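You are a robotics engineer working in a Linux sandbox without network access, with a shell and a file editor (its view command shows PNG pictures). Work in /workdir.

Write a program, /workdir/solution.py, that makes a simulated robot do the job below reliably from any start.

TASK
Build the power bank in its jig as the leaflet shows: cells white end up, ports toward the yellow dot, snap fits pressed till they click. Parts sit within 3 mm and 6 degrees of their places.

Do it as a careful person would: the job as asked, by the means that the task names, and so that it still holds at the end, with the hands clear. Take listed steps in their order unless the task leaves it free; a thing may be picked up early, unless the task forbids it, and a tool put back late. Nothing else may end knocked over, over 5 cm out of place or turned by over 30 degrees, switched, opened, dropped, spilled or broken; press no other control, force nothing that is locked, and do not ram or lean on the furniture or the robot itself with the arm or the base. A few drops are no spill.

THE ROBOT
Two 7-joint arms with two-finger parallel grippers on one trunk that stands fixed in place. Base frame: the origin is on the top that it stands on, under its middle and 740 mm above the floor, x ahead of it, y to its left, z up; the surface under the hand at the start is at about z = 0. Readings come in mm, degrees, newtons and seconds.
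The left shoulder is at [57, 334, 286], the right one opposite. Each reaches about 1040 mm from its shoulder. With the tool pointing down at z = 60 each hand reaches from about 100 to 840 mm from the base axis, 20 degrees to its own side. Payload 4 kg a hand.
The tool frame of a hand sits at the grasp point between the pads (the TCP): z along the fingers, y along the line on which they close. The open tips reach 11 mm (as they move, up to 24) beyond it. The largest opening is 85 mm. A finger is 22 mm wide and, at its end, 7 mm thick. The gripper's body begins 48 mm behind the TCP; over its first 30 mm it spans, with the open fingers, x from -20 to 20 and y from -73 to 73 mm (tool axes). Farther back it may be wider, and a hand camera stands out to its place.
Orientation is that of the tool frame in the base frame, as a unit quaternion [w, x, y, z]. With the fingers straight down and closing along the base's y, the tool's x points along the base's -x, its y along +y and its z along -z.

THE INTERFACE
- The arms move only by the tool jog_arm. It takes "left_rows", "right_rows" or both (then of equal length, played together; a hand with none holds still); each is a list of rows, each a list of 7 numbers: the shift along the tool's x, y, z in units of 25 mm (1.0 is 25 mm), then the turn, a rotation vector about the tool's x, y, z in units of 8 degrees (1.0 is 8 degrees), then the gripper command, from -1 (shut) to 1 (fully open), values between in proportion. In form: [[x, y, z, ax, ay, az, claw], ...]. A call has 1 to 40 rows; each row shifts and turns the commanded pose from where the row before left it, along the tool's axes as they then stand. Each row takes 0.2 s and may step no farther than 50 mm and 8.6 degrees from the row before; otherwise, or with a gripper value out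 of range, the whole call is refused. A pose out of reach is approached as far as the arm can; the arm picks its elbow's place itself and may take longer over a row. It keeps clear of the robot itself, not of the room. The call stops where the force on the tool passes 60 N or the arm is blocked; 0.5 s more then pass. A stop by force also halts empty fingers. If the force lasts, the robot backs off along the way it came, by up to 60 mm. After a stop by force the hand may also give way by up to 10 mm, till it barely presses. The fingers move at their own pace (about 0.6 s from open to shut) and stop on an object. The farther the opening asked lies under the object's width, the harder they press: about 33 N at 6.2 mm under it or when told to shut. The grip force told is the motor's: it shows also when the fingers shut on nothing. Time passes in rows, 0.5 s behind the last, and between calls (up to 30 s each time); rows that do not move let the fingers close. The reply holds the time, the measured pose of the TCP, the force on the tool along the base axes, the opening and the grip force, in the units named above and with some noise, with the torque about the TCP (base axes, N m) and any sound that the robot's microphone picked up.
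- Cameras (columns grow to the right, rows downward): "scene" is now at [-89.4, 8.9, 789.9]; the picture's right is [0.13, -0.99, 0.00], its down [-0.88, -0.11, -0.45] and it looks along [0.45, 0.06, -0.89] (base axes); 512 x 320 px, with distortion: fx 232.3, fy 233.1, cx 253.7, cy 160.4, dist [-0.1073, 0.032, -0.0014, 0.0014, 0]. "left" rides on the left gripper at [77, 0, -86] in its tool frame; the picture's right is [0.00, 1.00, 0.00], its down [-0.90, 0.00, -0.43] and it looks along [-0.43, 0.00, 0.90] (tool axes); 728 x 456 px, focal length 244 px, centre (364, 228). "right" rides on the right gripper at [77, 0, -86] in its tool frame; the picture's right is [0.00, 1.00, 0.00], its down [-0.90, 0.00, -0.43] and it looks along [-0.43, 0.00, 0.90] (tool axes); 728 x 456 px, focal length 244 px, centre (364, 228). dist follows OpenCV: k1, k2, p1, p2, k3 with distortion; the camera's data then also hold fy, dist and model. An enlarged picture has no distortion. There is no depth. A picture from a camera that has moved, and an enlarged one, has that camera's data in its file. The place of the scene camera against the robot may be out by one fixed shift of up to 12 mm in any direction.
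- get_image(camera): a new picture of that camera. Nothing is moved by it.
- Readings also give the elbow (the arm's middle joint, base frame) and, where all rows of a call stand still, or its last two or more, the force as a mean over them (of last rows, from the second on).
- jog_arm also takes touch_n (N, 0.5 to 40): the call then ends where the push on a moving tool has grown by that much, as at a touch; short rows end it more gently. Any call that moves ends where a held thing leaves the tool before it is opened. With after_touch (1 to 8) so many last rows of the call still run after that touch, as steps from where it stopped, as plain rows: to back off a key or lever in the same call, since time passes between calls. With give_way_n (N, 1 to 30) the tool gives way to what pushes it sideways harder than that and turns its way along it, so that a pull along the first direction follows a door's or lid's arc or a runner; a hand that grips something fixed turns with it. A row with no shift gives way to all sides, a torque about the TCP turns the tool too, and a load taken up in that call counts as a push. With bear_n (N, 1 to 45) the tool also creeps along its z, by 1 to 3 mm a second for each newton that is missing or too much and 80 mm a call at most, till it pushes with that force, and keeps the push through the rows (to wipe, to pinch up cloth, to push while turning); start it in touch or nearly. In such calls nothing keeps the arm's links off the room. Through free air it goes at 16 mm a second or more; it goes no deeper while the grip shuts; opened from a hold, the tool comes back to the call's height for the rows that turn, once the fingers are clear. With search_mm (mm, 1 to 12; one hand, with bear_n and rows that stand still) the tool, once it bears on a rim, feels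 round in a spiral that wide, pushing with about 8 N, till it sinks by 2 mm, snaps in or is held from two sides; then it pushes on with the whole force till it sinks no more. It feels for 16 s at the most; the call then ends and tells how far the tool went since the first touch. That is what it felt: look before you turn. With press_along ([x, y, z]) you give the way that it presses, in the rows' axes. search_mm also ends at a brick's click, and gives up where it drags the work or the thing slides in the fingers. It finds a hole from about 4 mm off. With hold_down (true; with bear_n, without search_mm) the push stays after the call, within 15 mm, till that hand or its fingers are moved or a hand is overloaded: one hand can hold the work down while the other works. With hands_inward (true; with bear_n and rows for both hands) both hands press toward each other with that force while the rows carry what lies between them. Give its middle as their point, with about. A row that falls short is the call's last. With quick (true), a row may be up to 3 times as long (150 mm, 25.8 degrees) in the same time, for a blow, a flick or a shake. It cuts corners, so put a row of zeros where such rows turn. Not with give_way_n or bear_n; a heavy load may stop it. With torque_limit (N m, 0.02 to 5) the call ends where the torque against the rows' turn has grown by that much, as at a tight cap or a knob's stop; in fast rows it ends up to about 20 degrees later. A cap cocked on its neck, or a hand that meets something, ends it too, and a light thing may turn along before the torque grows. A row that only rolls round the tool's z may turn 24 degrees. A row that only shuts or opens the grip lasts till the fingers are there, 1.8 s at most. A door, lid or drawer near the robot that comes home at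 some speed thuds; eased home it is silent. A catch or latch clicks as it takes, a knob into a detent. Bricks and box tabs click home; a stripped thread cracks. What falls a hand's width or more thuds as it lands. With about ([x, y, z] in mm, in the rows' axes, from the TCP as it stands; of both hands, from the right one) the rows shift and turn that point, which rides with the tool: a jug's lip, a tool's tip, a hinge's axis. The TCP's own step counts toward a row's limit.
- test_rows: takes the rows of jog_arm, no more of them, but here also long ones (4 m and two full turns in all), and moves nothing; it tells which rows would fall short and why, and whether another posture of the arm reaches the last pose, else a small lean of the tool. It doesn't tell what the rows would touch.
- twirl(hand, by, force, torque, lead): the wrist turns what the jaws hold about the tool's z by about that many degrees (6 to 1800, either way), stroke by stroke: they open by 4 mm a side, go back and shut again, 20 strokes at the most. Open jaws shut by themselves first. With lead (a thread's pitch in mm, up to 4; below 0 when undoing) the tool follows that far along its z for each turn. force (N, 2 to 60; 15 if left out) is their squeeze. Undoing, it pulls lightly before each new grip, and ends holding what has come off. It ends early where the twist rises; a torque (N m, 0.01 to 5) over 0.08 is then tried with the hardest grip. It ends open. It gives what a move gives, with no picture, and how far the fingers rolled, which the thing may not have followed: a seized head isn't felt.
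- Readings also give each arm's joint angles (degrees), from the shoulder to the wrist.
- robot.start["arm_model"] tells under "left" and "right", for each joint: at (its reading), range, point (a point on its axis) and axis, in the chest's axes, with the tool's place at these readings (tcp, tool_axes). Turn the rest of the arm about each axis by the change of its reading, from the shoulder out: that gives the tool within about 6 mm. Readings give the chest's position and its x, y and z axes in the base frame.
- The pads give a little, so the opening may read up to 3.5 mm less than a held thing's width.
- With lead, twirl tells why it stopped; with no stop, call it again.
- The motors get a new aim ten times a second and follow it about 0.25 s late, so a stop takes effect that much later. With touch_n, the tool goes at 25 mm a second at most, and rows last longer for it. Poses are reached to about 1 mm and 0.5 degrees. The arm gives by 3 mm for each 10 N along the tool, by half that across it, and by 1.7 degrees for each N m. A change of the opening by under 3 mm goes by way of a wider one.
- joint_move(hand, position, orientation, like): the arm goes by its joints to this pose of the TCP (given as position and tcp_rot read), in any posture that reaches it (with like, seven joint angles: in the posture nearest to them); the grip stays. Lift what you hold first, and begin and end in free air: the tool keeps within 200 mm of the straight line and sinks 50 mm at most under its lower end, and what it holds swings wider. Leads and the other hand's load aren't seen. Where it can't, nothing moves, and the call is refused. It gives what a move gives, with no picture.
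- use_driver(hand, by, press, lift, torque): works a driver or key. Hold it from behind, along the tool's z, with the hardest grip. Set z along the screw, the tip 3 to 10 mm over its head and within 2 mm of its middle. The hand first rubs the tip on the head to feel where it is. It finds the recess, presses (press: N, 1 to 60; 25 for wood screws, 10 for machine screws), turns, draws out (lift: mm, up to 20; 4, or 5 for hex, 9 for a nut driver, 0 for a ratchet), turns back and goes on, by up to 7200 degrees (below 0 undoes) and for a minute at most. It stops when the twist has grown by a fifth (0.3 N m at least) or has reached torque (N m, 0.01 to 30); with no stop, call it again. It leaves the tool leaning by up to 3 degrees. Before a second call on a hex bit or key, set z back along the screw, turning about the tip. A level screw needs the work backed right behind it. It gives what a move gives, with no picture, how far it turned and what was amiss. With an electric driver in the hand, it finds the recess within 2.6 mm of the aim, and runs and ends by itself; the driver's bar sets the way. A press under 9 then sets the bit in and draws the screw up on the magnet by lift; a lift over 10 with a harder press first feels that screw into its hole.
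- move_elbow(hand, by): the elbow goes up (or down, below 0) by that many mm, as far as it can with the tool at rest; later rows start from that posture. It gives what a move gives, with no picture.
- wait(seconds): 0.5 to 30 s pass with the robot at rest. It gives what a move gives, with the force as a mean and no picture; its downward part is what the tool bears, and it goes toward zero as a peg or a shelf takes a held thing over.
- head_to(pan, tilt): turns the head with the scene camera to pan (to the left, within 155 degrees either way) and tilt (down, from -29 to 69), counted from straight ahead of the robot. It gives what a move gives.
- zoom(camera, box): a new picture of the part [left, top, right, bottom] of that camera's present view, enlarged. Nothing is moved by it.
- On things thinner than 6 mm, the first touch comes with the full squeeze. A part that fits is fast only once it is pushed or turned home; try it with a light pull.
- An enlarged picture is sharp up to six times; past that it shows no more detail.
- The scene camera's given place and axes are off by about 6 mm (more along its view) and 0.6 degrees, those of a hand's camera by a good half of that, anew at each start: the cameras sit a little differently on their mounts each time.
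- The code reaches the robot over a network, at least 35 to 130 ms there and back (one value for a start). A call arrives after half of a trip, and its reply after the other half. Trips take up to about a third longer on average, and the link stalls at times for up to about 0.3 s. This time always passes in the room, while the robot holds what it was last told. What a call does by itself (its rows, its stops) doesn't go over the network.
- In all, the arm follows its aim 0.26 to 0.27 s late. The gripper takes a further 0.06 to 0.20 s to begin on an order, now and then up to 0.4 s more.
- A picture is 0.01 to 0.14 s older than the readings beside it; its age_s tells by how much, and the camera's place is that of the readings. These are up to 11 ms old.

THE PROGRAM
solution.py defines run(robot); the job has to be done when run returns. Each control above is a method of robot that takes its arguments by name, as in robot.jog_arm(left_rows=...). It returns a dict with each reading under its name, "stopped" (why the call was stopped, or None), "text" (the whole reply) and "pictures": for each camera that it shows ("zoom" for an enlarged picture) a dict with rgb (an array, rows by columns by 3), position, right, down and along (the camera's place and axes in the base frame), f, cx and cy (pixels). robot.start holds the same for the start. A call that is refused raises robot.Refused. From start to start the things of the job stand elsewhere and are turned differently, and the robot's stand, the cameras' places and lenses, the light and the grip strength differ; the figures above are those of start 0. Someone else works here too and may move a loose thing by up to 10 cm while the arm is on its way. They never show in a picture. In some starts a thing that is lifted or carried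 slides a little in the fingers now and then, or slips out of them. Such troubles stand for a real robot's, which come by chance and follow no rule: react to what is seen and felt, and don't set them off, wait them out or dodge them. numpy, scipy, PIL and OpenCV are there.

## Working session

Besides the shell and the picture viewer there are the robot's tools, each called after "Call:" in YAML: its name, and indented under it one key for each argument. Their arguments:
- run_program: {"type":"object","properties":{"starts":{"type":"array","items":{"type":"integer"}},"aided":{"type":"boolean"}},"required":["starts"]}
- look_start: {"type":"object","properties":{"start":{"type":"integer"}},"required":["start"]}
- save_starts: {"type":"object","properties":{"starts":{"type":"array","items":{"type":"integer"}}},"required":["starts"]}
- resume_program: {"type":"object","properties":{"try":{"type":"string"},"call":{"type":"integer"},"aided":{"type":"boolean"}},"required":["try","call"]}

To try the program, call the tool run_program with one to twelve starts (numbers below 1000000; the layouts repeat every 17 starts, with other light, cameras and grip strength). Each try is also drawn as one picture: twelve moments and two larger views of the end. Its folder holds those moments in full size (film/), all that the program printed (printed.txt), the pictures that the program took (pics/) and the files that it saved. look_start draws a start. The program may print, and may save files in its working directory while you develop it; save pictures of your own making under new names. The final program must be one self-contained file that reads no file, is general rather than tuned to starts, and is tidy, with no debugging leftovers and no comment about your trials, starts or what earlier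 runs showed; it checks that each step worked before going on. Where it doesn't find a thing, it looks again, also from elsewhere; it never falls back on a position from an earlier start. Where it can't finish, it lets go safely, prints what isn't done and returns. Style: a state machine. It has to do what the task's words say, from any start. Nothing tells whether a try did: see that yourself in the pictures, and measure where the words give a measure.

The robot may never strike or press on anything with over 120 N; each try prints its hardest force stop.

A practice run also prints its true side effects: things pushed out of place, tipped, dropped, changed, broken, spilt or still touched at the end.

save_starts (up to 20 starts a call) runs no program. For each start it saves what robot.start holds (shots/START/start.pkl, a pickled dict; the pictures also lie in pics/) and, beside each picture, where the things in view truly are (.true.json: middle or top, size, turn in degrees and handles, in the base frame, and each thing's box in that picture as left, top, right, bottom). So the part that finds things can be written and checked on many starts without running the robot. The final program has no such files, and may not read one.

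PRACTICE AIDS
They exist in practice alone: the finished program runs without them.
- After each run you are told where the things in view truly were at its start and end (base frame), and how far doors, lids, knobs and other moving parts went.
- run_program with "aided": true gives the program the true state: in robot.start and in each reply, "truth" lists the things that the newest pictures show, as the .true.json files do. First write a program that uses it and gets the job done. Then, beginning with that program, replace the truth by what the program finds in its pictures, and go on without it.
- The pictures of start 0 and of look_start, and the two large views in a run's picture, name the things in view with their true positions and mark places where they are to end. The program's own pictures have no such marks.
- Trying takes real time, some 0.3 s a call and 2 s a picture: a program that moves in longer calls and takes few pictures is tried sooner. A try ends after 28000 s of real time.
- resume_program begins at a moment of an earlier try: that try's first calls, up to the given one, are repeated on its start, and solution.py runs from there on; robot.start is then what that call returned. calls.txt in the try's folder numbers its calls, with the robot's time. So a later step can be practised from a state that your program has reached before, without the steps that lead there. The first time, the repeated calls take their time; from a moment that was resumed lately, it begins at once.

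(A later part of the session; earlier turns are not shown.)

```bash
cd /workdir; cat src/h_plan.py
```

```text
# ------------------------------------------------------------------ planning grasps and ways

TRAVEL_HEIGHT = 104.0      # an empty hand travels above the tallest loose part
LONGEST_SLIDE = 22.0       # room is left for a load to slide so far in the fingers
STANDOFF = 120.0           # how far a hand stays back before and after a hand-over
TURNING_LEAN = 50.0        # the lean at which a fallen part is taken, to be stood up by a quarter turn


@dataclass(eq=False)
class Grasp:
    thing: Thing
    tool: np.ndarray           # where the tool is when the fingers shut
    width: float
    stance: np.ndarray         # how the thing is to lie if it is put down again
    cost: float
    plain: bool = False        # whether it holds the thing as it must be held to be built in
    rough: bool = False        # whether the thing may turn or shift as the fingers shut
    arm: Arm = None
    opening: float = 0.0
    detours: int = 0           # how often the thing must be put down before it can be built in

    @property
    def held(self):
        return inv(self.tool) @ self.thing.pose

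    @property
    def hover(self):
        """The pose from which the thing is examined and the fingers go in."""
        tips = apply(self.tool, [0, 0, finger_reach(self.width)])
        return self.tool @ shift(z=-40 - max(self.thing.top - tips[2], 5))


def leaning_tool(base, lean, width):
    """The tool leaning over base's x axis, the lowest corner of its tips (upright: their middle) at the origin."""
    return base @ turn("y", 180 + lean) @ shift(11 * np.sign(lean), 0, -finger_reach(width))


def quarter_turns(T):
    """By how many quarter turns a pose is off upright."""
    return round(np.degrees(np.arccos(np.clip(T[2, 2], -1, 1))) / 90)


def lie_of(thing):
    """A frame in a thing's middle with x along the thing and y level."""
    along = thing.kind.lengthwise(thing.pose)
    return flat(*thing.middle, heading(along)) @ turn("y", -np.degrees(np.arcsin(along[2])))


def grasp_frames(thing):
    """Yields frames for the finger tips, with y the line of closing, and whether that line is askew to the thing."""
    kind = thing.kind
    base = thing.pose @ shift(kind.grip[0], 0, kind.grip[1])
    if not thing.upright:
        heights = apply(inv(lie_of(thing)), thing.corners)[:, 2]
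        base = lie_of(thing) @ shift(z=max(heights.min() + (1.2 if thing.level > 1 else 0.7), heights.max() - 34))
    boxy = bool(kind.symmetry or quarter_turns(thing.pose) == 1)
    for yaw in (0, 180) if kind.long else np.arange(0, 360, 30 if boxy else 22.5):
        yield base @ turn("z", yaw), boxy and yaw % 90 > 0


def turning_grasp(thing, frame, width):
    """The grasp by which a thing can be put down with the frame's x axis pointing up."""
    corners = apply(inv(frame), thing.corners)
    touched = corners[abs(corners[:, 1]) > width / 2 - 0.3]
    sin, cos = np.sin(np.radians(TURNING_LEAN)), np.cos(np.radians(TURNING_LEAN))
    shallow, deep = ((touched[:, 0] + (touched[:, 2] * cos - depth) / sin).max() for depth in (4.5, 24))
    clear_of_mat = corners[:, 0].min() + 22 * cos + 0.7
    tool = leaning_tool(frame @ shift(max(min(shallow, clear_of_mat), deep)), TURNING_LEAN, width)
    return Grasp(thing, tool, width, pose(axes=(turn("y", -90) @ inv(frame) @ thing.pose)[:3, :3]), 0.0)


def possible_grasps(thing):
    """All ways to hold a thing, whichever arm does it and whatever stands around it."""
    kind = thing.kind
    stance = pose(axes=(inv(lie_of(thing)) @ thing.pose)[:3, :3]) if quarter_turns(thing.pose) else UPRIGHT
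    rolled = kind.long and stance is not UPRIGHT      # it is held by one end, to leave the other to the other hand
    offsets = ((-30, 30, -48, 48) if rolled else (0, -11, 11) if kind is BOARD
               else (0, -30, 30, -48, 48) if kind.long else (0, -7, 7))
    for frame, askew in grasp_frames(thing):
        width = kind.grip[2] if kind.long and thing.upright else np.ptp(apply(inv(frame), thing.corners)[:, 1])
        if width > 40 or askew and not kind.small:
            continue
        plain = thing.upright and not askew and abs(width - kind.grip[2]) < 1
        low = frame @ shift(z=1.5 - kind.grip[1]) if thing.upright and kind.small else frame
        flank = thing.top - frame[2, 3] - 4.5 * (kind in (BOTTOM_CAP, RED_HOLDER))      # their pegs give no hold
        for offset, higher in product(offsets, (0, min(flank - 4.5, 14)) if flank > 6.5 else (0,)):
            effort = 30 * abs(offset) / max(offsets) + 110 * higher / flank + 60 * askew
            yield Grasp(thing, leaning_tool(frame @ shift(offset, 0, higher), 0, width), width, stance, effort,
                        plain, askew or rolled)
            for lean in (15, -15, 30, -30, 45):
                corner = offset + 4 * np.sign(lean)
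                depth = thing.top - low[2, 3] - higher - corner * np.tan(np.radians(lean))
                if corner * lean > 0 and (kind.long or depth > 3.4) or kind.long and not rolled:
                    yield Grasp(thing, leaning_tool(low @ shift(corner, 0, higher), lean, width), width, stance,
                                effort + 20 + abs(lean), plain, askew or rolled)
        if not thing.upright and not kind.long and not askew:
            grasp = turning_grasp(thing, frame, width)
            if quarter_turns(grasp.stance) < quarter_turns(thing.pose):
                yield grasp


def room_for(tool, boxes, obstacles):
    """How far boxes that ride with the tool stay from the obstacles."""
    return distance_to_boxes(apply(inv(tool), obstacles), boxes)


def off_the_mat(tool, opening):
    """Whether the hand behind the fingers stays well over the mat."""
    return apply(tool, box_corners(hand_boxes(opening)[10:]))[:, 2].min() > 10


def nearby(points, place, reach):
    return points[np.linalg.norm(points[:, :2] - place[:2], axis=1) < reach]


class Planner:
    def __init__(self, bench, arms):
        self.bench, self.arms = bench, arms

    def station(self, arm):
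        """Where an arm waits while the other works: as far out to its side as the walls let it."""
        for angle in np.radians(np.arange(50, -30, -5)):
            place = arm.shoulder[:2] + 400 * np.array([np.cos(angle), arm.sign * np.sin(angle)])
            if self.bench.has_floor(place) and not len(nearby(self.bench.walls, place, 130)):
                break
        return tool_down(*place, 340, 90 * arm.sign)

    def hidden_share(self, thing, tool):
        """The share of a thing that the camera does not see from a pose of the tool."""
        return thing.hidden_share(apply(tool, CAMERA_MOUNT[:3, 3]), self.bench.others(thing))

    def seat_for(self, arm, kind, held, width):
        """The pose in its place that this arm best gives a held part, or None."""
        built = np.concatenate([thing.surface for thing in [self.bench.jig] + self.bench.built])
        found = []
        for seat in self.bench.seats(kind, held):
            tool = seat @ inv(held)
            if (arm.reaches(tool, shift(z=kind.entry + 20) @ tool)
                    and room_for(shift(z=2.5) @ tool, hand_boxes(width), built) > 1.5):
                found.append((arm.strain(tool), seat))
        return min(found, key=itemgetter(0), default=(0, None))[1]

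    # Grasps

    def grasps(self, things, favour=lambda grasp: 0.0, others=None):
        """Yields the grasps of these things that are in reach and clear of the others, the best first."""
        queue, order = [], count()
        for thing in things:
            for grasp, arm in product(possible_grasps(thing), self.arms):
                if arm.reaches(grasp.tool, shift(z=TRAVEL_HEIGHT) @ grasp.tool):
                    grasp = replace(grasp, arm=arm, detours=0 if grasp.plain else 1 + quarter_turns(grasp.stance))
                    grasp.cost += arm.strain(grasp.tool) + 60 * (1 - thing.score) + 200 * grasp.detours - favour(grasp)
                    heappush(queue, (grasp.cost, next(order), grasp))
        obstacles = {thing: nearby(self.bench.obstacles(thing, others), thing.middle, 420) for thing in things}
        while queue:
            _, _, grasp = heappop(queue)
            if grasp.opening:
                yield grasp
            elif self._check(grasp, obstacles[grasp.thing]):
                heappush(queue, (grasp.cost, next(order), grasp))

    def _check(self, grasp, obstacles):
        """Whether a grasp is clear.  Sets its opening, and adds to its cost if it is tight, blind or a detour.

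        A thing that seems to leave no room for the fingers is still worth a closer look.
        """
        thing, arm, rooms = grasp.thing, grasp.arm, []
        for opening in (grasp.width + 12, grasp.width + 6):
            boxes = np.r_[hand_boxes(opening), [(-11, 11, -opening / 2, opening / 2, -48, finger_reach(opening))]]
            room = room_for(grasp.tool, boxes, obstacles)
            rooms.append((min(room, 7) - 2.5 * (opening < grasp.width + 10), room, opening))
        merit, room, grasp.opening = max(rooms)
        hand = hand_boxes(grasp.opening)
        if (room < 1 and thing.examined or room_for(grasp.hover, hand, obstacles) < 6
                or not off_the_mat(grasp.tool, grasp.opening) or room_for(grasp.tool, hand, thing.surface) < 2):
            return False
        grasp.cost += 12 * (7 - merit) + 1000 * (room < 1) + 150 * self.hidden_share(thing, grasp.hover)
        if grasp.plain:
            seat = self.seat_for(arm, thing.kind, grasp.held, grasp.width)
            grasp.detours = int(seat is None)
            grasp.cost += 200 if seat is None else 0.5 * arm.strain(seat @ inv(grasp.held))
        return True

    def lookout(self, grasp):
        """A clear pose beside a grasp's hover from which to see its thing first, or None."""
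        hand, obstacles = hand_boxes(grasp.opening), self.bench.obstacles()
        tools = [grasp.hover @ shift(x, y, z) for z in (-50, -10) for x, y in ((0, 45), (0, -45), (35, 0), (-35, 0))]
        tools.append(grasp.hover @ shift(z=-50))
        tools.sort(key=lambda tool: round(3 * self.hidden_share(grasp.thing, tool)))
        return next((tool for tool in tools if grasp.arm.reaches(tool, grasp.hover, grasp.tool)
                     and all(room_for(blend(tool, grasp.hover, t), hand, obstacles) > 6 for t in (0, 0.5))), None)

    def hemmed_in(self):
        """The parts near the jig that could not be taken straight to their places once the stack is tall."""
        bench = self.bench
        for thing in bench.likely_parts():
            if thing.kind in LATE_PARTS and thing.distance_to(bench.finished) < 80:
                now, later = (next(self.grasps([thing], others=bench.others() + extra), None)
                              for extra in ([], [bench.finished]))
                if now and now.cost < 1000 and (later is None or later.cost > max(now.cost + 5, 200)):
                    yield thing

    def crowding(self, thing):
        """The loose parts that stand in the way of what would else be the best grasp of a thing."""
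        fixed = [other for other in self.bench.others() if other in self.bench.built or other.kind not in LEAFLET_STEPS]
        grasp = next(self.grasps([thing], others=fixed), None)
        return self.bench.loose_parts(grasp.tool, hand_boxes(grasp.opening), thing) if grasp else []

    # Putting down and handing over

    def resting_places(self, grasp, held):
        """Yields poses on the free mat for a held thing, first the handiest from which it takes fewer detours."""
        arm, kind = grasp.arm, grasp.thing.kind
        obstacles, rest = self.bench.obstacles(), resting(kind, grasp.stance)
        radius = np.linalg.norm(apply(rest, kind.corners)[:, :2], axis=1).max()
        spots = np.array([spot for spot in np.mgrid[190:640:25, -700:700:25].reshape(2, -1).T if self.bench.holds(spot)])
        free = np.minimum(cKDTree(obstacles[obstacles[:, 2] < 130, :2]).query(spots)[0],
                          cKDTree(self.bench.finished.surface[:, :2]).query(spots)[0] - 65) - radius
        options = []
        for spot, room in zip(spots[free > 18], free[free > 18]):
            away = np.linalg.norm(spot - grasp.thing.middle[:2])
            for yaw in range(0, 360, 30) if away > 40 else ():
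                T = flat(*spot, 0, yaw) @ rest
                tool = T @ inv(held)
                if arm.reaches(tool, shift(z=TRAVEL_HEIGHT + 20) @ tool):
                    options.append((arm.strain(tool) + arm.strain(tool_down(*spot, 0, 90 * arm.sign))
                                    + 0.1 * away - 0.6 * min(room, 50), T, tool))
        clear = (T for _, T, tool in sorted(options, key=itemgetter(0))
                 if room_for(tool, hand_boxes(grasp.width + 12), obstacles) > 12)
        no_gain = []
        for T in islice(clear, 60):
            best = next(self.grasps([Thing(kind, T, examined=True)]), None)
            if best and best.detours < max(grasp.detours, 1):
                yield T
            else:
                no_gain.append(T)
        yield from no_gain

    def meetings(self, giver, taker, kind, held):
        """Poses in the air at which the other hand can take a rolled-over part the right way up, with its grasps."""
        free_end = -30 * np.sign(inv(held)[0, 3])
        options = []
        for yaw, x, spin in product((0, 180), (330, 400, 470), range(0, 360, 30)):
            taken = inv(leaning_tool(flat(free_end, 0, -1.5, yaw), 0, kind.size[1]))
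            across = (held[2, :3] - taken[2, :3]) * (0, 1, 1)
            facing = pose(axes=Rotation.align_vectors([0, -giver.sign, 0], across)[0].as_matrix())
            T = shift(x, 0, 290) @ turn("y", spin) @ facing @ shift(*-kind.middle)
            tools = (giver, T @ inv(held)), (taker, T @ inv(taken))
            if all(arm.reaches(tool @ shift(z=-STANDOFF), tool) and tool[2, 2] < 0.1 and abs(tool[2, 1]) < 0.8
                   for arm, tool in tools):
                options.append((sum(arm.strain(tool) for arm, tool in tools), T, taken))
        return [option[1:] for option in sorted(options, key=itemgetter(0))]

    # Ways

    def route(self, arm, goal, load=None, then=()):
        """The lowest way to goal that keeps the hand and its load clear, or None.

        A load is carried low, so that it has not far to fall.
        """
        boxes = hand_boxes(max(arm.opening, arm.width))
        other = next(other for other in self.arms if other is not arm)
        obstacles = np.r_[self.bench.obstacles(),
                          apply(other.aim, box_points(hand_boxes(other.width)[10:] + (-20, 20) * 3))]
        if not arm.reaches(goal, *then) or room_for(goal, boxes, obstacles) < 3:
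            return None
        points = box_points(boxes if load is None else np.r_[boxes, bounding_box(load)])
        skylines = [self.bench.skyline(obstacles, margin) for margin in (16, 4)]
        for level in (-np.inf, 130, 200, 270):
            start, end = (shift(z=max(level - T[2, 3], 0)) @ T for T in (arm.aim, goal))
            ends = [arm.joints if level < arm.aim[2, 3] else arm.posture(start), arm.posture(end)]
            ways = []
            for pull in (0, 70, 150, -70) if ends[0] is not None and ends[1] is not None else ():
                poses = [start, *arm.course(*ends, pull)[1:-1], end]
                heights, tight = self._profile(poses, points, skylines, load is not None and level < 0)
                if heights.max() < max(start[2, 3], end[2, 3], 300) + 50:
                    ways.append((heights.max() + 0.4 * abs(pull) + 20 * tight,
                                 [shift(z=z - T[2, 3]) @ T for T, z in zip(poses, heights)]))
            for _, poses in sorted(ways, key=itemgetter(0)):
                first = arm.joints if poses[0][2, 3] < arm.aim[2, 3] + 20 else arm.posture(poses[0])
                if arm.reaches(*poses[1:], goal) and arm.legs(poses, first):
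                    return Way(poses, goal, then)
        return None

    def _profile(self, poses, points, skylines, low):
        """How high the tool must be at each pose for points on it to pass, and at how many they pass close by a wall."""
        world = np.array([apply(T, points) for T in poses])
        floor = [[self.bench.headroom(T[:3, 3]) if low else TRAVEL_HEIGHT] for T in poses]
        wide, narrow = ((np.maximum(skyline(world), floor) - world[..., 2]).max(1) for skyline in skylines)
        tight = wide > narrow + 130
        lifts = np.where(tight, narrow, wide)
        lifts[0] *= lifts[0] < 250      # close by a wall, the hand may still leave
        kept = [0, -1] if low else slice(None)
        lifts[kept] = np.maximum(lifts[kept], 0)
        heights = [T[2, 3] for T in poses] + lifts
        return ndimage.maximum_filter1d(heights, 5 if low else 3, mode="nearest"), tight.sum()
```

```bash
cd /workdir; sed -n 1,330p src/i_build.py
```

```text
# ------------------------------------------------------------------ the job

class State(Enum):
    """Each state is run by the Builder's method of that name, which returns the next state."""
    SURVEY = "survey"
    CHOOSE = "choose"
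    SEARCH = "search"
    EXAMINE = "examine"
    TAKE = "take"
    CARRY = "carry"
    DETOUR = "detour"
    HAND_OVER = "hand_over"
    INSERT = "insert"
    PRESS = "press"
    INSPECT = "inspect"
    ADVANCE = "advance"
    WITHDRAW = "withdraw"
    DONE = "done"


class Builder:
    STATES_PER_STEP = 100

    def __init__(self, robot):
        self.start, self.sounds = robot.start, []
        readings = dict(robot.start)
        self.arms = [Arm(robot, side, readings, self.sounds) for side in ("left", "right")]
        self.steps = [kind for kind in LEAFLET_STEPS for _ in kind.places]
        self.bench = self.planner = None
        self.arm = None            # the arm that works
        self.grasp = None
        self.measured = None       # the thing that the arm has just examined
        self.held = None           # the pose in the tool's frame of what the arm holds
        self.seat = None           # the pose in its place that it is carried to
        self.lookouts = []         # the places from which a missing part is yet to be looked for
        self.visited = []          # the poses gone to in this step to examine things
        self.budget = self.STATES_PER_STEP
        self.jams = 0              # how often the step's part would not go in
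        self.setbacks = 0          # how often a move has failed with what is held
        self.doubts = []

    @property
    def kind(self):
        return self.steps[0]

    def run(self):
        state = State.SURVEY
        while state is not State.DONE:
            self.budget -= 1
            if self.budget < 0 and state is not State.ADVANCE:
                state = State.WITHDRAW
            try:
                state = getattr(self, state.value)()
            except Trouble as trouble:
                print(f"{state.name}: {trouble}")
                state = self.recover(state)
        for doubt in self.doubts:
            print(doubt)
        left = ", ".join(kind.name for kind in self.steps)
        print(f"Not built in: {left}." if left else "The power bank is built.")

    # Getting about

    def route(self, arm, goal, then=()):
        """A way for an arm that leaves room for what it holds to slide."""
        load = None
        if arm is self.arm and self.held is not None:
            kind = self.grasp.thing.kind
            load = apply(self.held, kind.corners)
            load = np.r_[load, load + (0, 0, min(bite(kind, self.held), LONGEST_SLIDE))]
        return self.planner.route(arm, goal, load, then)

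    def travel(self, arm, goal):
        way = self.route(arm, goal)
        if way is None:
            raise Trouble(f"the {arm.side} arm has no clear way")
        arm.go(way)

    def work_with(self, arm):
        """Sends the other arm to its station, or else up."""
        for other in self.arms:
            station = self.planner.station(other)
            if other is not arm and gap(other.aim, station)[0] > 20:
                self.arm, way = other, self.route(other, station)
                if way:
                    other.go(way)
                elif other.aim[2, 3] < 230:
                    other.lift(240 - other.aim[2, 3])
        self.arm = arm

    def still_holds(self):
        return self.arm.width > max(self.grasp.width - 4.5, 2.5)

    def check_hold(self):
        if not self.still_holds():
            raise Trouble(f"the {self.grasp.thing.kind.name} left the fingers")

    def has_clicked(self):
        """Whether the step's part has been heard to snap in, and nothing to come apart."""
        return self.sounds.count("snap") > self.sounds.count("pop")

    # Finding the jig and the parts

    def survey(self):
        jig = self.locate_jig()
        x, y = jig.pose[:2, 3]
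        overviews, jig_views = [], {}

        def overlook(arm, aside):
            arm.fly(tool_down(440, y + aside * arm.sign, 364, 90 * arm.sign))
            overviews.append((arm, arm.look(box=np.add([154, 0, 574, 263], [54 * arm.sign, 0] * 2))))
            return arm.aim

        waiting = {arm: overlook(arm, 437) for arm in self.arms}
        for arm, view in overviews:
            arm.mat_hue = view.ground_hue()
        for arm in self.arms:
            overlook(arm, 137)
            jig_views[arm] = []
            for ahead, aside, height, yaw in ((30, 70, 240, 90), (0, 0, 140, 180), (0, -50, 140, 90), (0, 0, 140, 0)):
                arm.fly(tool_down(x + ahead, y + aside * arm.sign, height, yaw * arm.sign))
                jig_views[arm].append(arm.look(jig.corners, 14))
            arm.fly(waiting[arm])
        jig.pose, errors, used, residue = calibrate(jig_views, jig.pose)
        if used < 3 or residue > 0.8:
            raise Trouble("the views of the jig do not agree")
        for arm, view in overviews:
            arm.mount_error = errors[arm]
            view.remount(arm.mount_error)
        self.bench = Bench(jig, [view for _, view in overviews])
        self.planner = Planner(self.bench, self.arms)
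        return State.CHOOSE

    def locate_jig(self):
        unmoved = [arm for arm in self.arms if np.array_equal(arm.reading("position"), self.start[f"{arm.side}_position"])]
        found = [jig for arm in unmoved for jig in [find_jig(arm.view_of(self.start["pictures"][arm.side]))] if jig]
        for yaw, arm in product((90, 180, 20), self.arms):
            if not found:
                arm.fly(tool_down(420, 110 * arm.sign, 370, yaw * arm.sign))
                found = [jig for jig in [find_jig(arm.look(box=[64, 0, 664, 376]))] if jig]
                arm.fly(tool_down(440, 270 * arm.sign, 370, 90 * arm.sign))
        if not found:
            raise Trouble("the jig is not in sight")
        return max(found, key=attrgetter("score"))

    def choose(self):
        """Picks the next thing to take, and goes to look at it unless it has just been examined from there."""
        if not self.steps:
            return State.WITHDRAW
        measured, self.measured = self.measured, None
        for grasp in (grasp for things in self.next_things() for grasp in islice(self.grasps_of(things, measured), 25)):
            if grasp.thing is measured and grasp.arm is self.arm and max(gap(self.arm.aim, grasp.hover)) < 25:
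                self.grasp = grasp
                return State.TAKE
            lookout = self.planner.lookout(grasp)
            if lookout is not None:
                self.work_with(grasp.arm)
                self.arm.opening = grasp.opening
                way = self.route(self.arm, lookout, (grasp.hover, grasp.tool, shift(z=90) @ grasp.tool))
                if way:
                    self.grasp = grasp
                    self.visited.append(grasp.hover)
                    self.arm.go(way)
                    return State.EXAMINE
        return State.SEARCH

    def next_things(self):
        """Yields groups of things of which one is to be taken: first what is in the way, then the step's parts."""
        bench = self.bench
        urgent = bench.in_the_way(self.kind)
        if len(bench.built) < 2:
            urgent += self.planner.hemmed_in()
        for things in [[thing] for thing in urgent] + [bench.parts(self.kind)]:
            yield from ([other] for thing in things for other in bench.lying_on(thing))
            yield things
            yield from ([other] for thing in things for other in self.planner.crowding(thing))

    def grasps_of(self, things, measured):
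        """The grasps of these things; one at hand is favoured, one that has come to nothing before is not."""
        def favour(grasp):
            gaps = [gap(T, grasp.hover) for T in [grasp.arm.aim] + self.visited]
            at_hand, *tried = [distance < 15 and angle < 10 for distance, angle in gaps]
            return 25 * (grasp.arm is self.arm) + 110 * (at_hand and grasp.thing is measured) - 70 * sum(tried)

        own = all(thing.kind is self.kind for thing in things)
        for grasp in self.planner.grasps(things, favour):
            grasp.detours = max(grasp.detours, not own)
            yield grasp

    def search(self):
        """Looks for missing parts from one more place."""
        if not self.lookouts:
            self.bench.rejected.clear()
            self.plan_search()
        point, height, yaw = self.lookouts.pop(0)
        options = []
        for arm, turned, back in product(self.arms, range(0, 360, 30), (-70, -10, 50, 120, 200)):
            tool = tool_down(*point[:2], height, turned) @ shift(back)
            if arm.reaches(tool) and tool[0, 3] > 150:
                cost = arm.strain(tool) + 0.3 * abs(back + 70) + 0.2 * abs(wrap(turned - yaw * arm.sign))
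                options.append((cost - 20 * (arm is self.arm), arm, tool))
        for _, arm, tool in sorted(options, key=itemgetter(0))[:12]:
            self.work_with(arm)
            way = self.route(arm, tool)
            if way:
                arm.go(way)
                self.bench.update(arm.look([(*point[:2], 0)], 0.55 * height))
                break
        return State.CHOOSE

    def plan_search(self, *first):
        """Lists points to look at, each with the height and the heading to look from: these, the jig, all the bench."""
        plate = self.bench.plate
        beside_jig = [apply(plate, (0, y, 0)) for y in (45, -45)]
        all_over = [np.array([x, plate[1, 3] + y]) for y in (-130, 130, -390, 390) for x in (190, 460)]
        self.lookouts = ([(point, 200, 90) for point in (*first, *beside_jig)] + [(point, 310, 180) for point in first]
                         + [(point, 290, yaw) for yaw in (20, 180) for point in all_over])

    # Taking a part

    def examine(self):
        """Measures the chosen thing from two places."""
        arm, bench, sought = self.arm, self.bench, self.grasp.thing
        views = [arm.look(sought.corners, 55)]
        bench.update(views[0])
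        faint = sought if sought.kind.glossy and (bare_share(sought, views[0]) or 0) < 0.6 else None
        thing = next((thing for thing in bench.parts(sought.kind) if thing is sought or thing.overlaps(sought)), faint)
        if thing is not None:
            arm.settle(self.grasp.hover, 2.5)
            views.append(arm.look(thing.corners, 25))
            bench.forget(thing)
            thing = measure(thing, views, bench.others(), thing.kind in bench.fallen)
        if thing is None or thing.score < 0.45:
            print(f"The {sought.kind.name} is not where it was seen.")
            bench.reject(sought)
            arm.rise(90, 45)
            bench.update(arm.look([sought.middle], 150))
            return State.CHOOSE
        if thing.kind is self.kind and bench.is_seated(thing) and self.jams < 2:
            return State.INSPECT
        self.take_note(thing, views)
        self.measured = thing
        return State.CHOOSE

    def take_note(self, thing, views):
        """Puts a measured thing among the loose ones, and measures its close neighbours too."""
        bench = self.bench
        thing.score = max(thing.score, 0.8)
        bench.loose = [other for other in bench.loose if other.kind is not thing.kind or not other.overlaps(thing)]
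        bench.loose.append(thing)
        for other in bench.loose:
            if not other.examined and other.distance_to(thing) < 22:
                closer = measure(other, views, bench.others(other))
                other.pose = closer.pose if closer.score > 0.55 else other.pose

    def take(self):
        arm, grasp = self.arm, self.grasp
        thing = grasp.thing
        arm.opening = grasp.opening
        arm.follow([grasp.hover], 25)
        arm.settle(grasp.hover @ shift(z=33))
        if arm.feel(grasp.tool, 5, 3) and gap(arm.now, grasp.tool)[0] > 2:
            raise Trouble(f"the fingers met something at the {thing.kind.name}")
        held = grasp.held
        held[[0, 2], 3] = (inv(arm.now) @ thing.pose)[[0, 2], 3]
        arm.set_fingers(0)
        if grasp.rough:
            grasp.width = np.clip(arm.width, 7, grasp.width)
        if not self.still_holds() or arm.width > grasp.width + 2:
            arm.set_fingers(grasp.opening)
            self.bench.reject(thing)
            self.plan_search(thing.middle)
            raise Trouble(f"the fingers did not shut on the {thing.kind.name}")
        self.held, self.seat, self.lookouts, self.setbacks = held, None, [], 0
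        self.bench.loose.remove(thing)
        if not arm.lift(14):
            self.let_go()
            self.bench.loose.append(thing)
            raise Trouble(f"the {thing.kind.name} does not come free")
        return State.CARRY

    def carry(self):
        """Takes the held part over its place, and looks how it sits in the fingers."""
        arm, grasp = self.arm, self.grasp
        kind = grasp.thing.kind
        self.check_hold()
        self.seat = None if grasp.detours else self.planner.seat_for(arm, kind, self.held, grasp.width)
        if self.seat is None:
            return State.HAND_OVER if kind.long and quarter_turns(grasp.stance) else State.DETOUR
        over = shift(z=kind.entry + np.clip(bite(kind, self.held), 12, LONGEST_SLIDE) + 3)
        if kind is CELL:
            over = shift(-42, 0, TRAVEL_HEIGHT + 14 - self.seat[2, 3])      # where the other cells do not hide it
        tool = over @ self.seat @ inv(self.held)
        way = self.route(arm, tool, (self.seat @ inv(self.held),))
        if way is None or self.setbacks > 3:
            return State.DETOUR
        arm.go(way)
        if not self.look_in_hand():
            return State.DETOUR
        fits = self.planner.seat_for(arm, kind, self.held, grasp.width) is not None
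        return State.INSERT if fits else State.DETOUR

    def look_in_hand(self):
        """Measures how the held part sits in the fingers.  Tells whether it looks as it should."""
        arm, kind = self.arm, self.grasp.thing.kind
        view = arm.look(apply(arm.aim @ self.held, kind.corners), 14)
        self.check_hold()
        guesses = [self.held, *squared(kind, self.held)] if kind.long else [self.held]
        fit = max((measure_held(kind, held, view) for held in guesses), key=attrgetter("support"))
        if fit.support > 0.6:
            self.held = fit.pose
        return fit.support > 0.6 or self.jams > 3

    def detour(self):
        """Puts the held part down on the free mat, to take it anew."""
        arm, grasp = self.arm, self.grasp
        kind, self.seat = grasp.thing.kind, None
        grasp.detours, self.jams = max(grasp.detours, 1), self.jams + (not grasp.detours)
        depth = bite(kind, self.held)
        for place in islice(self.planner.resting_places(grasp, self.held), self.setbacks, self.setbacks + 12):
            tool = place @ inv(self.held)
            way = self.route(arm, shift(z=min(depth, LONGEST_SLIDE) + 6) @ tool, (tool,))
            if way:
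                break
        else:
            raise Trouble(f"there is no free spot for the {kind.name}")
        arm.go(way)
        arm.feel(shift(z=-5) @ tool, 2, 1.5)
```

```bash
cd /workdir; sed -n 330,500p src/i_build.py; cat src/f_bench.py
```

```text
        arm.feel(shift(z=-5) @ tool, 2, 1.5)
        self.check_hold()
        self.let_go()
        self.bench.loose.append(Thing(kind, place, 0.8, examined=True))
        arm.follow([arm.aim @ shift(z=-20 - depth)], 10)
        return State.CHOOSE

    def hand_over(self):
        """Lets the other hand take a long part that has rolled over, so that it can be put down the right way up."""
        giver, kind = self.arm, self.grasp.thing.kind
        taker = next(arm for arm in self.arms if arm is not giver)
        width = kind.size[1]
        taker.opening = width + 20
        self.travel(taker, self.planner.station(taker))
        for meeting, taken in self.planner.meetings(giver, taker, kind, self.held)[self.setbacks:][:8]:
            way = self.route(giver, meeting @ inv(self.held))
            if way:
                giver.go(way)
                self.look_in_hand()
                tool = giver.now @ self.held @ inv(taken)
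                way = self.route(taker, tool @ shift(z=-STANDOFF), (tool,))
                if way:
                    break
        else:
            return State.DETOUR
        taker.go(way)
        taker.settle(tool @ shift(z=-30))
        met = taker.feel(tool, 5)
        taker.set_fingers(taker.opening if met else 0)
        if abs(taker.width - width) > 3.5:
            taker.set_fingers(width + 20)
            taker.follow([taker.aim @ shift(z=-STANDOFF)], 20)
            raise Trouble(f"the {taker.side} hand did not get hold of the {kind.name}")
        self.let_go()
        self.arm, self.held = taker, taken
        self.grasp = replace(self.grasp, arm=taker, width=width, stance=UPRIGHT)
        giver.follow([giver.aim @ shift(z=-STANDOFF)], 20)
        self.travel(giver, self.planner.station(giver))
        return State.CARRY

    def let_go(self):
        self.arm.set_fingers(self.grasp.width + 9)
        self.held = None

    # Building it in

    def insert(self):
        """Lowers the part into its place; where it catches on a rim, the hand gives way and then feels round."""
        arm, kind = self.arm, self.kind
        tool = self.seat @ inv(self.held)
        entry = shift(z=kind.entry + 3) @ tool
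        slid = max(self.held[2, 3] - self.grasp.held[2, 3], 0)

        def stops_short(by):
            return arm.now[2, 3] - tool[2, 3] > by and self.still_holds() and not self.has_clicked()

        arm.settle(shift(z=max(arm.aim[2, 3] - entry[2, 3], 0)) @ entry)
        if not arm.feel(entry, 4, 5):
            arm.settle(entry)
            if not arm.feel(shift(z=-4 - slid) @ tool, 3, 1.3):
                self.jams += 1
                raise Trouble(f"the {kind.name} does not meet its seat")
            if stops_short(1.8):
                arm.bear(7, 1.4 + (arm.now[2, 3] - tool[2, 3]) / 14)
            if stops_short(2.4) and self.jams:
                arm.bear(8, search_mm=3)
        self.check_hold()
        if stops_short(2.4):
            self.jams += 1
            self.grasp.detours = int(self.jams % 3 == 0)
            raise Trouble(f"the {kind.name} stops {arm.now[2, 3] - tool[2, 3]:.1f} mm short of its seat")
        self.let_go()
        tips = apply(arm.aim, box_corners(hand_boxes(arm.opening)))[:, 2].min()
        arm.rise(self.seat[2, 3] + kind.size[2] + (7 if kind.press else 40) - tips, 20)
        return State.ADVANCE if kind.snaps and self.has_clicked() else State.PRESS if kind.press else State.INSPECT

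    def press(self):
        """Presses the part home with the finger tips, harder and at other spots till it clicks, and feels its height."""
        arm, kind = self.arm, self.kind
        spots, height, opening, least = kind.press
        seat = self.bench.seat(kind)
        yaw = min((0, 180), key=lambda yaw: gap(arm.aim, seat @ tool_down(0, 0, 0, yaw))[1])
        arm.set_fingers(opening)
        for force, x in [(least, spots[0]), *product((least + 8, least + 16), spots)]:
            home = seat @ tool_down(x, 0, height + finger_reach(opening), yaw)
            arm.settle(shift(z=6) @ home, 1.3)
            if not arm.feel(shift(z=-3) @ home, 2, 1.5):
                arm.rise(12)
                return State.INSPECT
            proud = arm.bear(force, lift=7) - home[2, 3]
            if self.has_clicked() and proud < 2.5 or not kind.snaps and proud < 1.2:
                return State.ADVANCE
        if proud < 1.2 and (self.jams > 2 or kind not in self.bench.fallen):
            self.doubts.append(f"The {kind.name} sits in its place, but no click was heard.")
            return State.ADVANCE
        return State.INSPECT

    def inspect(self):
        """Looks whether the step's part sits in its place.  If it lies otherwise, it is taken up again."""
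        arm, bench, kind = self.arm, self.bench, self.kind
        seated = Thing(kind, bench.seat(kind))
        if kind is CELL and shows_seated(seated, arm.look(seated.corners, 10), bench.built):
            return State.ADVANCE
        arm.opening = kind.grip[2] + 14
        hover = min((seated.pose @ tool_down(0, 0, kind.size[2] + 70, yaw) for yaw in (0, 180)), key=arm.strain)
        views = []
        for tool in (hover @ shift(0, 45, -50), hover):
            self.travel(arm, tool)
            views.append(arm.look(seated.corners, 30))
        thing = measure(seated, views, bench.others(), kind in bench.fallen)
        self.jams += 1
        if thing.score < 0.45:
            bench.fallen.add(kind)
            self.plan_search(seated.middle)
            return State.SEARCH
        if bench.is_seated(thing) and (self.jams < 3 or self.has_clicked()):
            self.travel(arm, hover @ shift(z=35))
            return State.PRESS if kind.press else State.ADVANCE
        self.take_note(thing, views)
        return State.CHOOSE

    def advance(self):
        self.bench.build_in(self.steps.pop(0))
        self.sounds.clear()
        self.budget, self.jams, self.lookouts, self.visited = self.STATES_PER_STEP, 0, [], []
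        return State.CHOOSE

    # When things go wrong, and at the end

    def recover(self, state):
        """Backs the working arm off and tells where to take the job up again."""
        if state is State.WITHDRAW:
            return State.DONE
        if state is State.SURVEY:
            self.budget -= self.STATES_PER_STEP // 3
            return State.SURVEY
        arm, held = self.arm, self.held
        lost = held is not None and not self.still_holds()
        try:
            height = self.kind.entry + 10 if state is State.INSERT else 20
            stuck = not lost and (state is State.INSERT or arm.now[2, 3] < 200) and not arm.lift(height)
            if lost or stuck and held is not None:
                self.let_go()
                arm.rise(height + 20)
        except Trouble as trouble:
            print(trouble)
        if self.held is not None:
            self.setbacks += state is not State.INSERT
            return State.CARRY
        if held is None:
            return State.INSPECT if state in (State.INSERT, State.PRESS, State.INSPECT) else State.CHOOSE
        self.bench.fallen.add(self.grasp.thing.kind)
        place = apply(arm.now @ held, self.grasp.thing.kind.middle)
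        self.plan_search(place)
        over_seat = self.seat is not None and np.linalg.norm(place[:2] - self.seat[:2, 3]) < 12
        return State.INSPECT if over_seat else State.SEARCH

    def withdraw(self):
        """Puts down what is still held and takes the hands clear of the work."""
        if self.held is not None and self.still_holds():
            self.detour()
        if self.bench is not None:
            self.work_with(None)
        return State.DONE


def run(robot):
    Builder(robot).run()
# ------------------------------------------------------------------ what is known of the bench

def distance_to_boxes(points, boxes):
    """How near points come to boxes, given as rows of x0, x1, y0, y1, z0, z1; 18 mm at most."""
    low, high, points = boxes[:, ::2].T, boxes[:, 1::2].T, points.T
    for axis in (2, 0, 1):
        points = points[:, (points[axis] > low[axis].min() - 18) & (points[axis] < high[axis].max() + 18)]
    squares = sum(np.maximum(abs(p - (a + b)[:, None] / 2) - (b - a)[:, None] / 2, 0) ** 2
                  for p, a, b in zip(points, low, high))
    return float(np.sqrt(squares.min(initial=18.0 ** 2)))


def box_corners(boxes):
    return np.array([corner for box in boxes for corner in product(box[:2], box[2:4], box[4:])])


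def box_points(boxes):
    """Points all through boxes, 10 mm apart at most."""
    axes = [[np.linspace(a, b, int((b - a) / 10) + 2) for a, b in box.reshape(3, 2)] for box in boxes]
    return np.concatenate([np.stack(np.meshgrid(*lines), -1).reshape(-1, 3) for lines in axes])


def bounding_box(points):
    return np.c_[points.min(0), points.max(0)].reshape(1, 6)


class Bench:
    """The jig, the parts built into it, the loose things around it and the walls."""
    GRID, FINE_GRID, EXTENT, RANGE = 10, 4, (1100, 1800), 570

    def __init__(self, jig, views):
        self.jig = jig
        self.plate = jig.pose @ shift(z=PLATE_TOP)
        self.fixed = [jig, find_leaflet(views, jig.pose), *[Thing(PILLAR, shift(x, y)) for x, y in PILLARS]]
        self.finished = Thing(POWER_BANK, self.plate)
        self.built, self.loose = [], []
        self.rejected = []         # sightings that a closer look did not bear out
        self.fallen = set()        # the kinds of which a part has left the fingers
        self.origin = np.array([-100.0, self.plate[1, 3] - self.EXTENT[1] / 2])
        self.extent = self._mat_extent(views)
        self.walls = self._walls()
        for view in views:
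            self.update(view)

    # The room

    def _places(self, grid):
        return np.moveaxis(np.mgrid[:self.EXTENT[0]:grid, :self.EXTENT[1]:grid], 0, -1) + self.origin

    def _cells(self, places, grid):
        cells = np.clip(np.round((places[..., :2] - self.origin) / grid), 0, np.divide(self.EXTENT, grid) - 1)
        return tuple(np.moveaxis(cells.astype(int), -1, 0))

    def _mat_extent(self, views):
        """How far the mat goes ahead, to the right and to the left."""
        places = self._places(self.GRID)
        points = np.dstack([places, np.zeros(places.shape[:2])])
        floor = np.zeros(places.shape[:2], bool)
        for view in views:
            pixels = view.project(points)
            u, v = np.moveaxis(np.clip(pixels, 0, view.size - 1).astype(int), -1, 0)
            floor |= view.inside(pixels) & (view.mask(*GROUND) | claim(self.jig, view))[v, u]
        floor = ndimage.binary_opening(floor, np.ones((3, 3)))
        regions, _ = ndimage.label(ndimage.binary_closing(floor, np.ones((3, 3)), iterations=4))
        x, y = np.moveaxis(places, -1, 0)
        off_mat = regions != regions[self._cells(self.plate[:3, 3], self.GRID)]
        ends = [np.ma.array(way, mask=off_mat).max(axis).compressed() for way, axis in ((x, 0), (-y, 1), (y, 1))]
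        return np.array([np.percentile(values, 70) for values in ends]) * (1, -1, 1)

    def _walls(self):
        """Points on the robot's pillars and over the mat's edges, which count as walls except on the robot's side."""
        ahead, right, left = self.extent
        outline = [(ahead, y) for y in np.arange(right, left, self.GRID)]
        outline += product(np.arange(0, ahead, self.GRID), (right, left))
        outline += [point + place for place in PILLARS for point in PILLAR.solids[0].outline[::6]]
        return np.array([(x, y, z) for x, y in outline for z in range(0, 700, 25)])

    def has_floor(self, place):
        ahead, right, left = self.extent
        return 0 < place[0] < ahead - 15 and right + 15 < place[1] < left - 15

    def holds(self, place):
        """Whether a part of the kit may be at a place."""
        return self.has_floor(place) and np.linalg.norm(place[:2] - self.plate[:2, 3]) < self.RANGE

    def obstacles(self, but=None, things=None):
        """Points on the walls and on all things, or on these, but one."""
        return np.concatenate([self.walls] + [thing.surface for thing in things or self.others() if thing is not but])

    def skyline(self, obstacles, margin):
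        """A function that tells how high points must be to pass over the obstacles within a margin of them."""
        grid = self.FINE_GRID
        unknown = abs(self._places(grid)[..., 1] - self.plate[1, 3]) > self.RANGE + 90
        heights = np.float32(300 * unknown)
        np.maximum.at(heights, self._cells(obstacles, grid), obstacles[:, 2] + 14)
        heights = cv2.dilate(heights, cv2.getStructuringElement(cv2.MORPH_ELLIPSE, (margin // grid * 2 + 1,) * 2))
        return lambda points: heights[self._cells(points, grid)]

    def headroom(self, place):
        """How high a load passes over a place: above the parts that may have been moved there or are not yet found."""
        tops = [thing.top for thing in self.loose
                if np.linalg.norm(thing.corners[:, :2] - place[:2], axis=1).min() < 160]
        tops += [kind.size[2] for kind in LEAFLET_STEPS if len(self.parts(kind)) < len(self.open_places(kind))]
        return 12 + max([16] + tops)

    # What lies where

    def update(self, view):
        """Forgets what a view shows to be gone and adds what is new in it."""
        for thing in list(self.loose):
            bare = bare_share(thing, view) or 0.0
            if bare > 0.8:
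                self.loose.remove(thing)
            elif bare > 0.35:
                thing.score = min(thing.score, 0.7)
        for kind in filter(self.open_places, [kind for kind in LEAFLET_STEPS if kind in self.fallen]):
            self._look_on_jig(kind, view)
        groups = list(filter(None, (tuple(filter(self.open_places, kinds)) for kinds in SEARCH_ORDER)))
        for new in find_things(view, claims(self.fixed + self.built + self._sure(), view), self.holds, groups, 0.0):
            if new.kind not in DULL_PARTS or not self._within(JIG, new.middle):
                self._note(new)
        likely = self.likely_parts()
        self.loose = [thing for thing in self.loose if thing in likely or thing.score > 0.7
                      or thing.kind in FIXTURES and thing is self.parts(thing.kind)[0]]

    def _look_on_jig(self, kind, view):
        """Looks for a fallen part on top of what is built, and on the jig's plate."""
        alike = np.zeros_like(view.hand_mask)
        for thing in self.built:
            alike &= ~view.covered(thing.kind.solids, thing.pose)
            if kind.resembles(thing.kind):
                alike |= claim(thing, view)
        due = next(filter(self.open_places, LEAFLET_STEPS))
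        for base, level, taken in ((POWER_BANK, PLATE_TOP + due.seat + due.entry, alike),
                                   (JIG, PLATE_TOP, claims(self.fixed + self.built, view))):
            taken = taken | claims(self._sure(), view)
            for new in find_things(view, taken, lambda place: self._within(base, place), [(kind,)], level):
                self._note(new)

    def _sure(self):
        return [thing for thing in self.loose if thing.score > 0.72 or thing.level >= PLATE_TOP - 0.1]

    def _within(self, base, place):
        return np.all(abs(apply(inv(self.plate), place)[:2]) < base.size[:2] / 2 + 2)

    def _note(self, new):
        """Takes a sighting in, unless there is a better one of that thing or it has twice come to nothing."""
        group = next(kinds for kinds in SEARCH_ORDER if new.kind in kinds)
        twins = [thing for thing in self.loose if thing.kind in group and thing.overlaps(new)]
        refuted = sum(thing.kind is new.kind and thing.overlaps(new) for thing in self.rejected) > 1
        if not refuted and all(new.score > thing.score for thing in twins):
            self.loose = [thing for thing in self.loose if thing not in twins] + [new]

    def forget(self, thing):
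        self.loose = [other for other in self.loose if other is not thing]

    def reject(self, thing):
        self.forget(thing)
        self.rejected.append(thing)

    def build_in(self, kind):
        self.built.append(Thing(kind, self.seat(kind)))
        self.loose = [thing for thing in self.loose if self.open_places(thing.kind)]
        self.rejected.clear()

    def parts(self, kind):
        """The loose things of a kind, the surest first."""
        return sorted((thing for thing in self.loose if thing.kind is kind), key=attrgetter("score"), reverse=True)

    def likely_parts(self):
        """Of each kind of part the surest sightings, as many as are still to be built in."""
        return [thing for kind in LEAFLET_STEPS for thing in self.parts(kind)[:len(self.open_places(kind))]]

    def others(self, thing=None):
        return [other for other in self.fixed + self.built + self.loose if other is not thing]

    def open_places(self, kind):
        """The places along the jig that still lack a part of a kind."""
        return kind.places[sum(thing.kind is kind for thing in self.built):]

    def seat(self, kind):
        """The pose of a part in the next place for its kind."""
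        return self.plate @ shift(self.open_places(kind)[0], 0, kind.seat)

    def is_seated(self, thing):
        kind, off = thing.kind, inv(self.seat(thing.kind)) @ thing.pose
        turned = abs(wrap(heading(off[:3, 0]) * 360 / kind.symmetry)) * kind.symmetry / 360 if kind.symmetry else 0
        return np.linalg.norm(apply(off, kind.middle) - kind.middle) < 3.5 and off[2, 2] > 0.997 and turned < 4

    def seats(self, kind, held):
        """The poses that a part may have in the next place.  A round one is turned so that the fingers close across."""
        yaws = range(0, 360, kind.symmetry) if kind.symmetry else np.array([0, 180]) - tool_yaw(inv(held))
        return [self.seat(kind) @ turn("z", yaw) for yaw in yaws]

    def loose_parts(self, T, boxes, but=None):
        """The loose parts that reach into boxes at pose T."""
        return [thing for thing in self.likely_parts()
                if thing is not but and distance_to_boxes(apply(inv(T), thing.surface), boxes) < 1.5]

    def in_the_way(self, kind):
        """The loose parts that would keep a part, or the hand with it, from its place."""
        x, tips, width = kind.grip
        tool = self.seat(kind) @ tool_down(x, 0, tips + finger_reach(width), 0)
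        return (self.loose_parts(self.plate, np.array([[-70, 70, -18, 18, -12, 130]]))
                + self.loose_parts(tool, hand_boxes(width + 10)[:11]))

    def lying_on(self, thing):
        """The loose parts that would be thrown off if a thing were lifted."""
        inside = bounding_box(thing.kind.corners) + (4, -4, 4, -4, 0, 10)
        return [other for other in self.loose_parts(thing.pose, inside, thing)
                if other.middle[2] > thing.middle[2] - 1 and other.kind.long]
```

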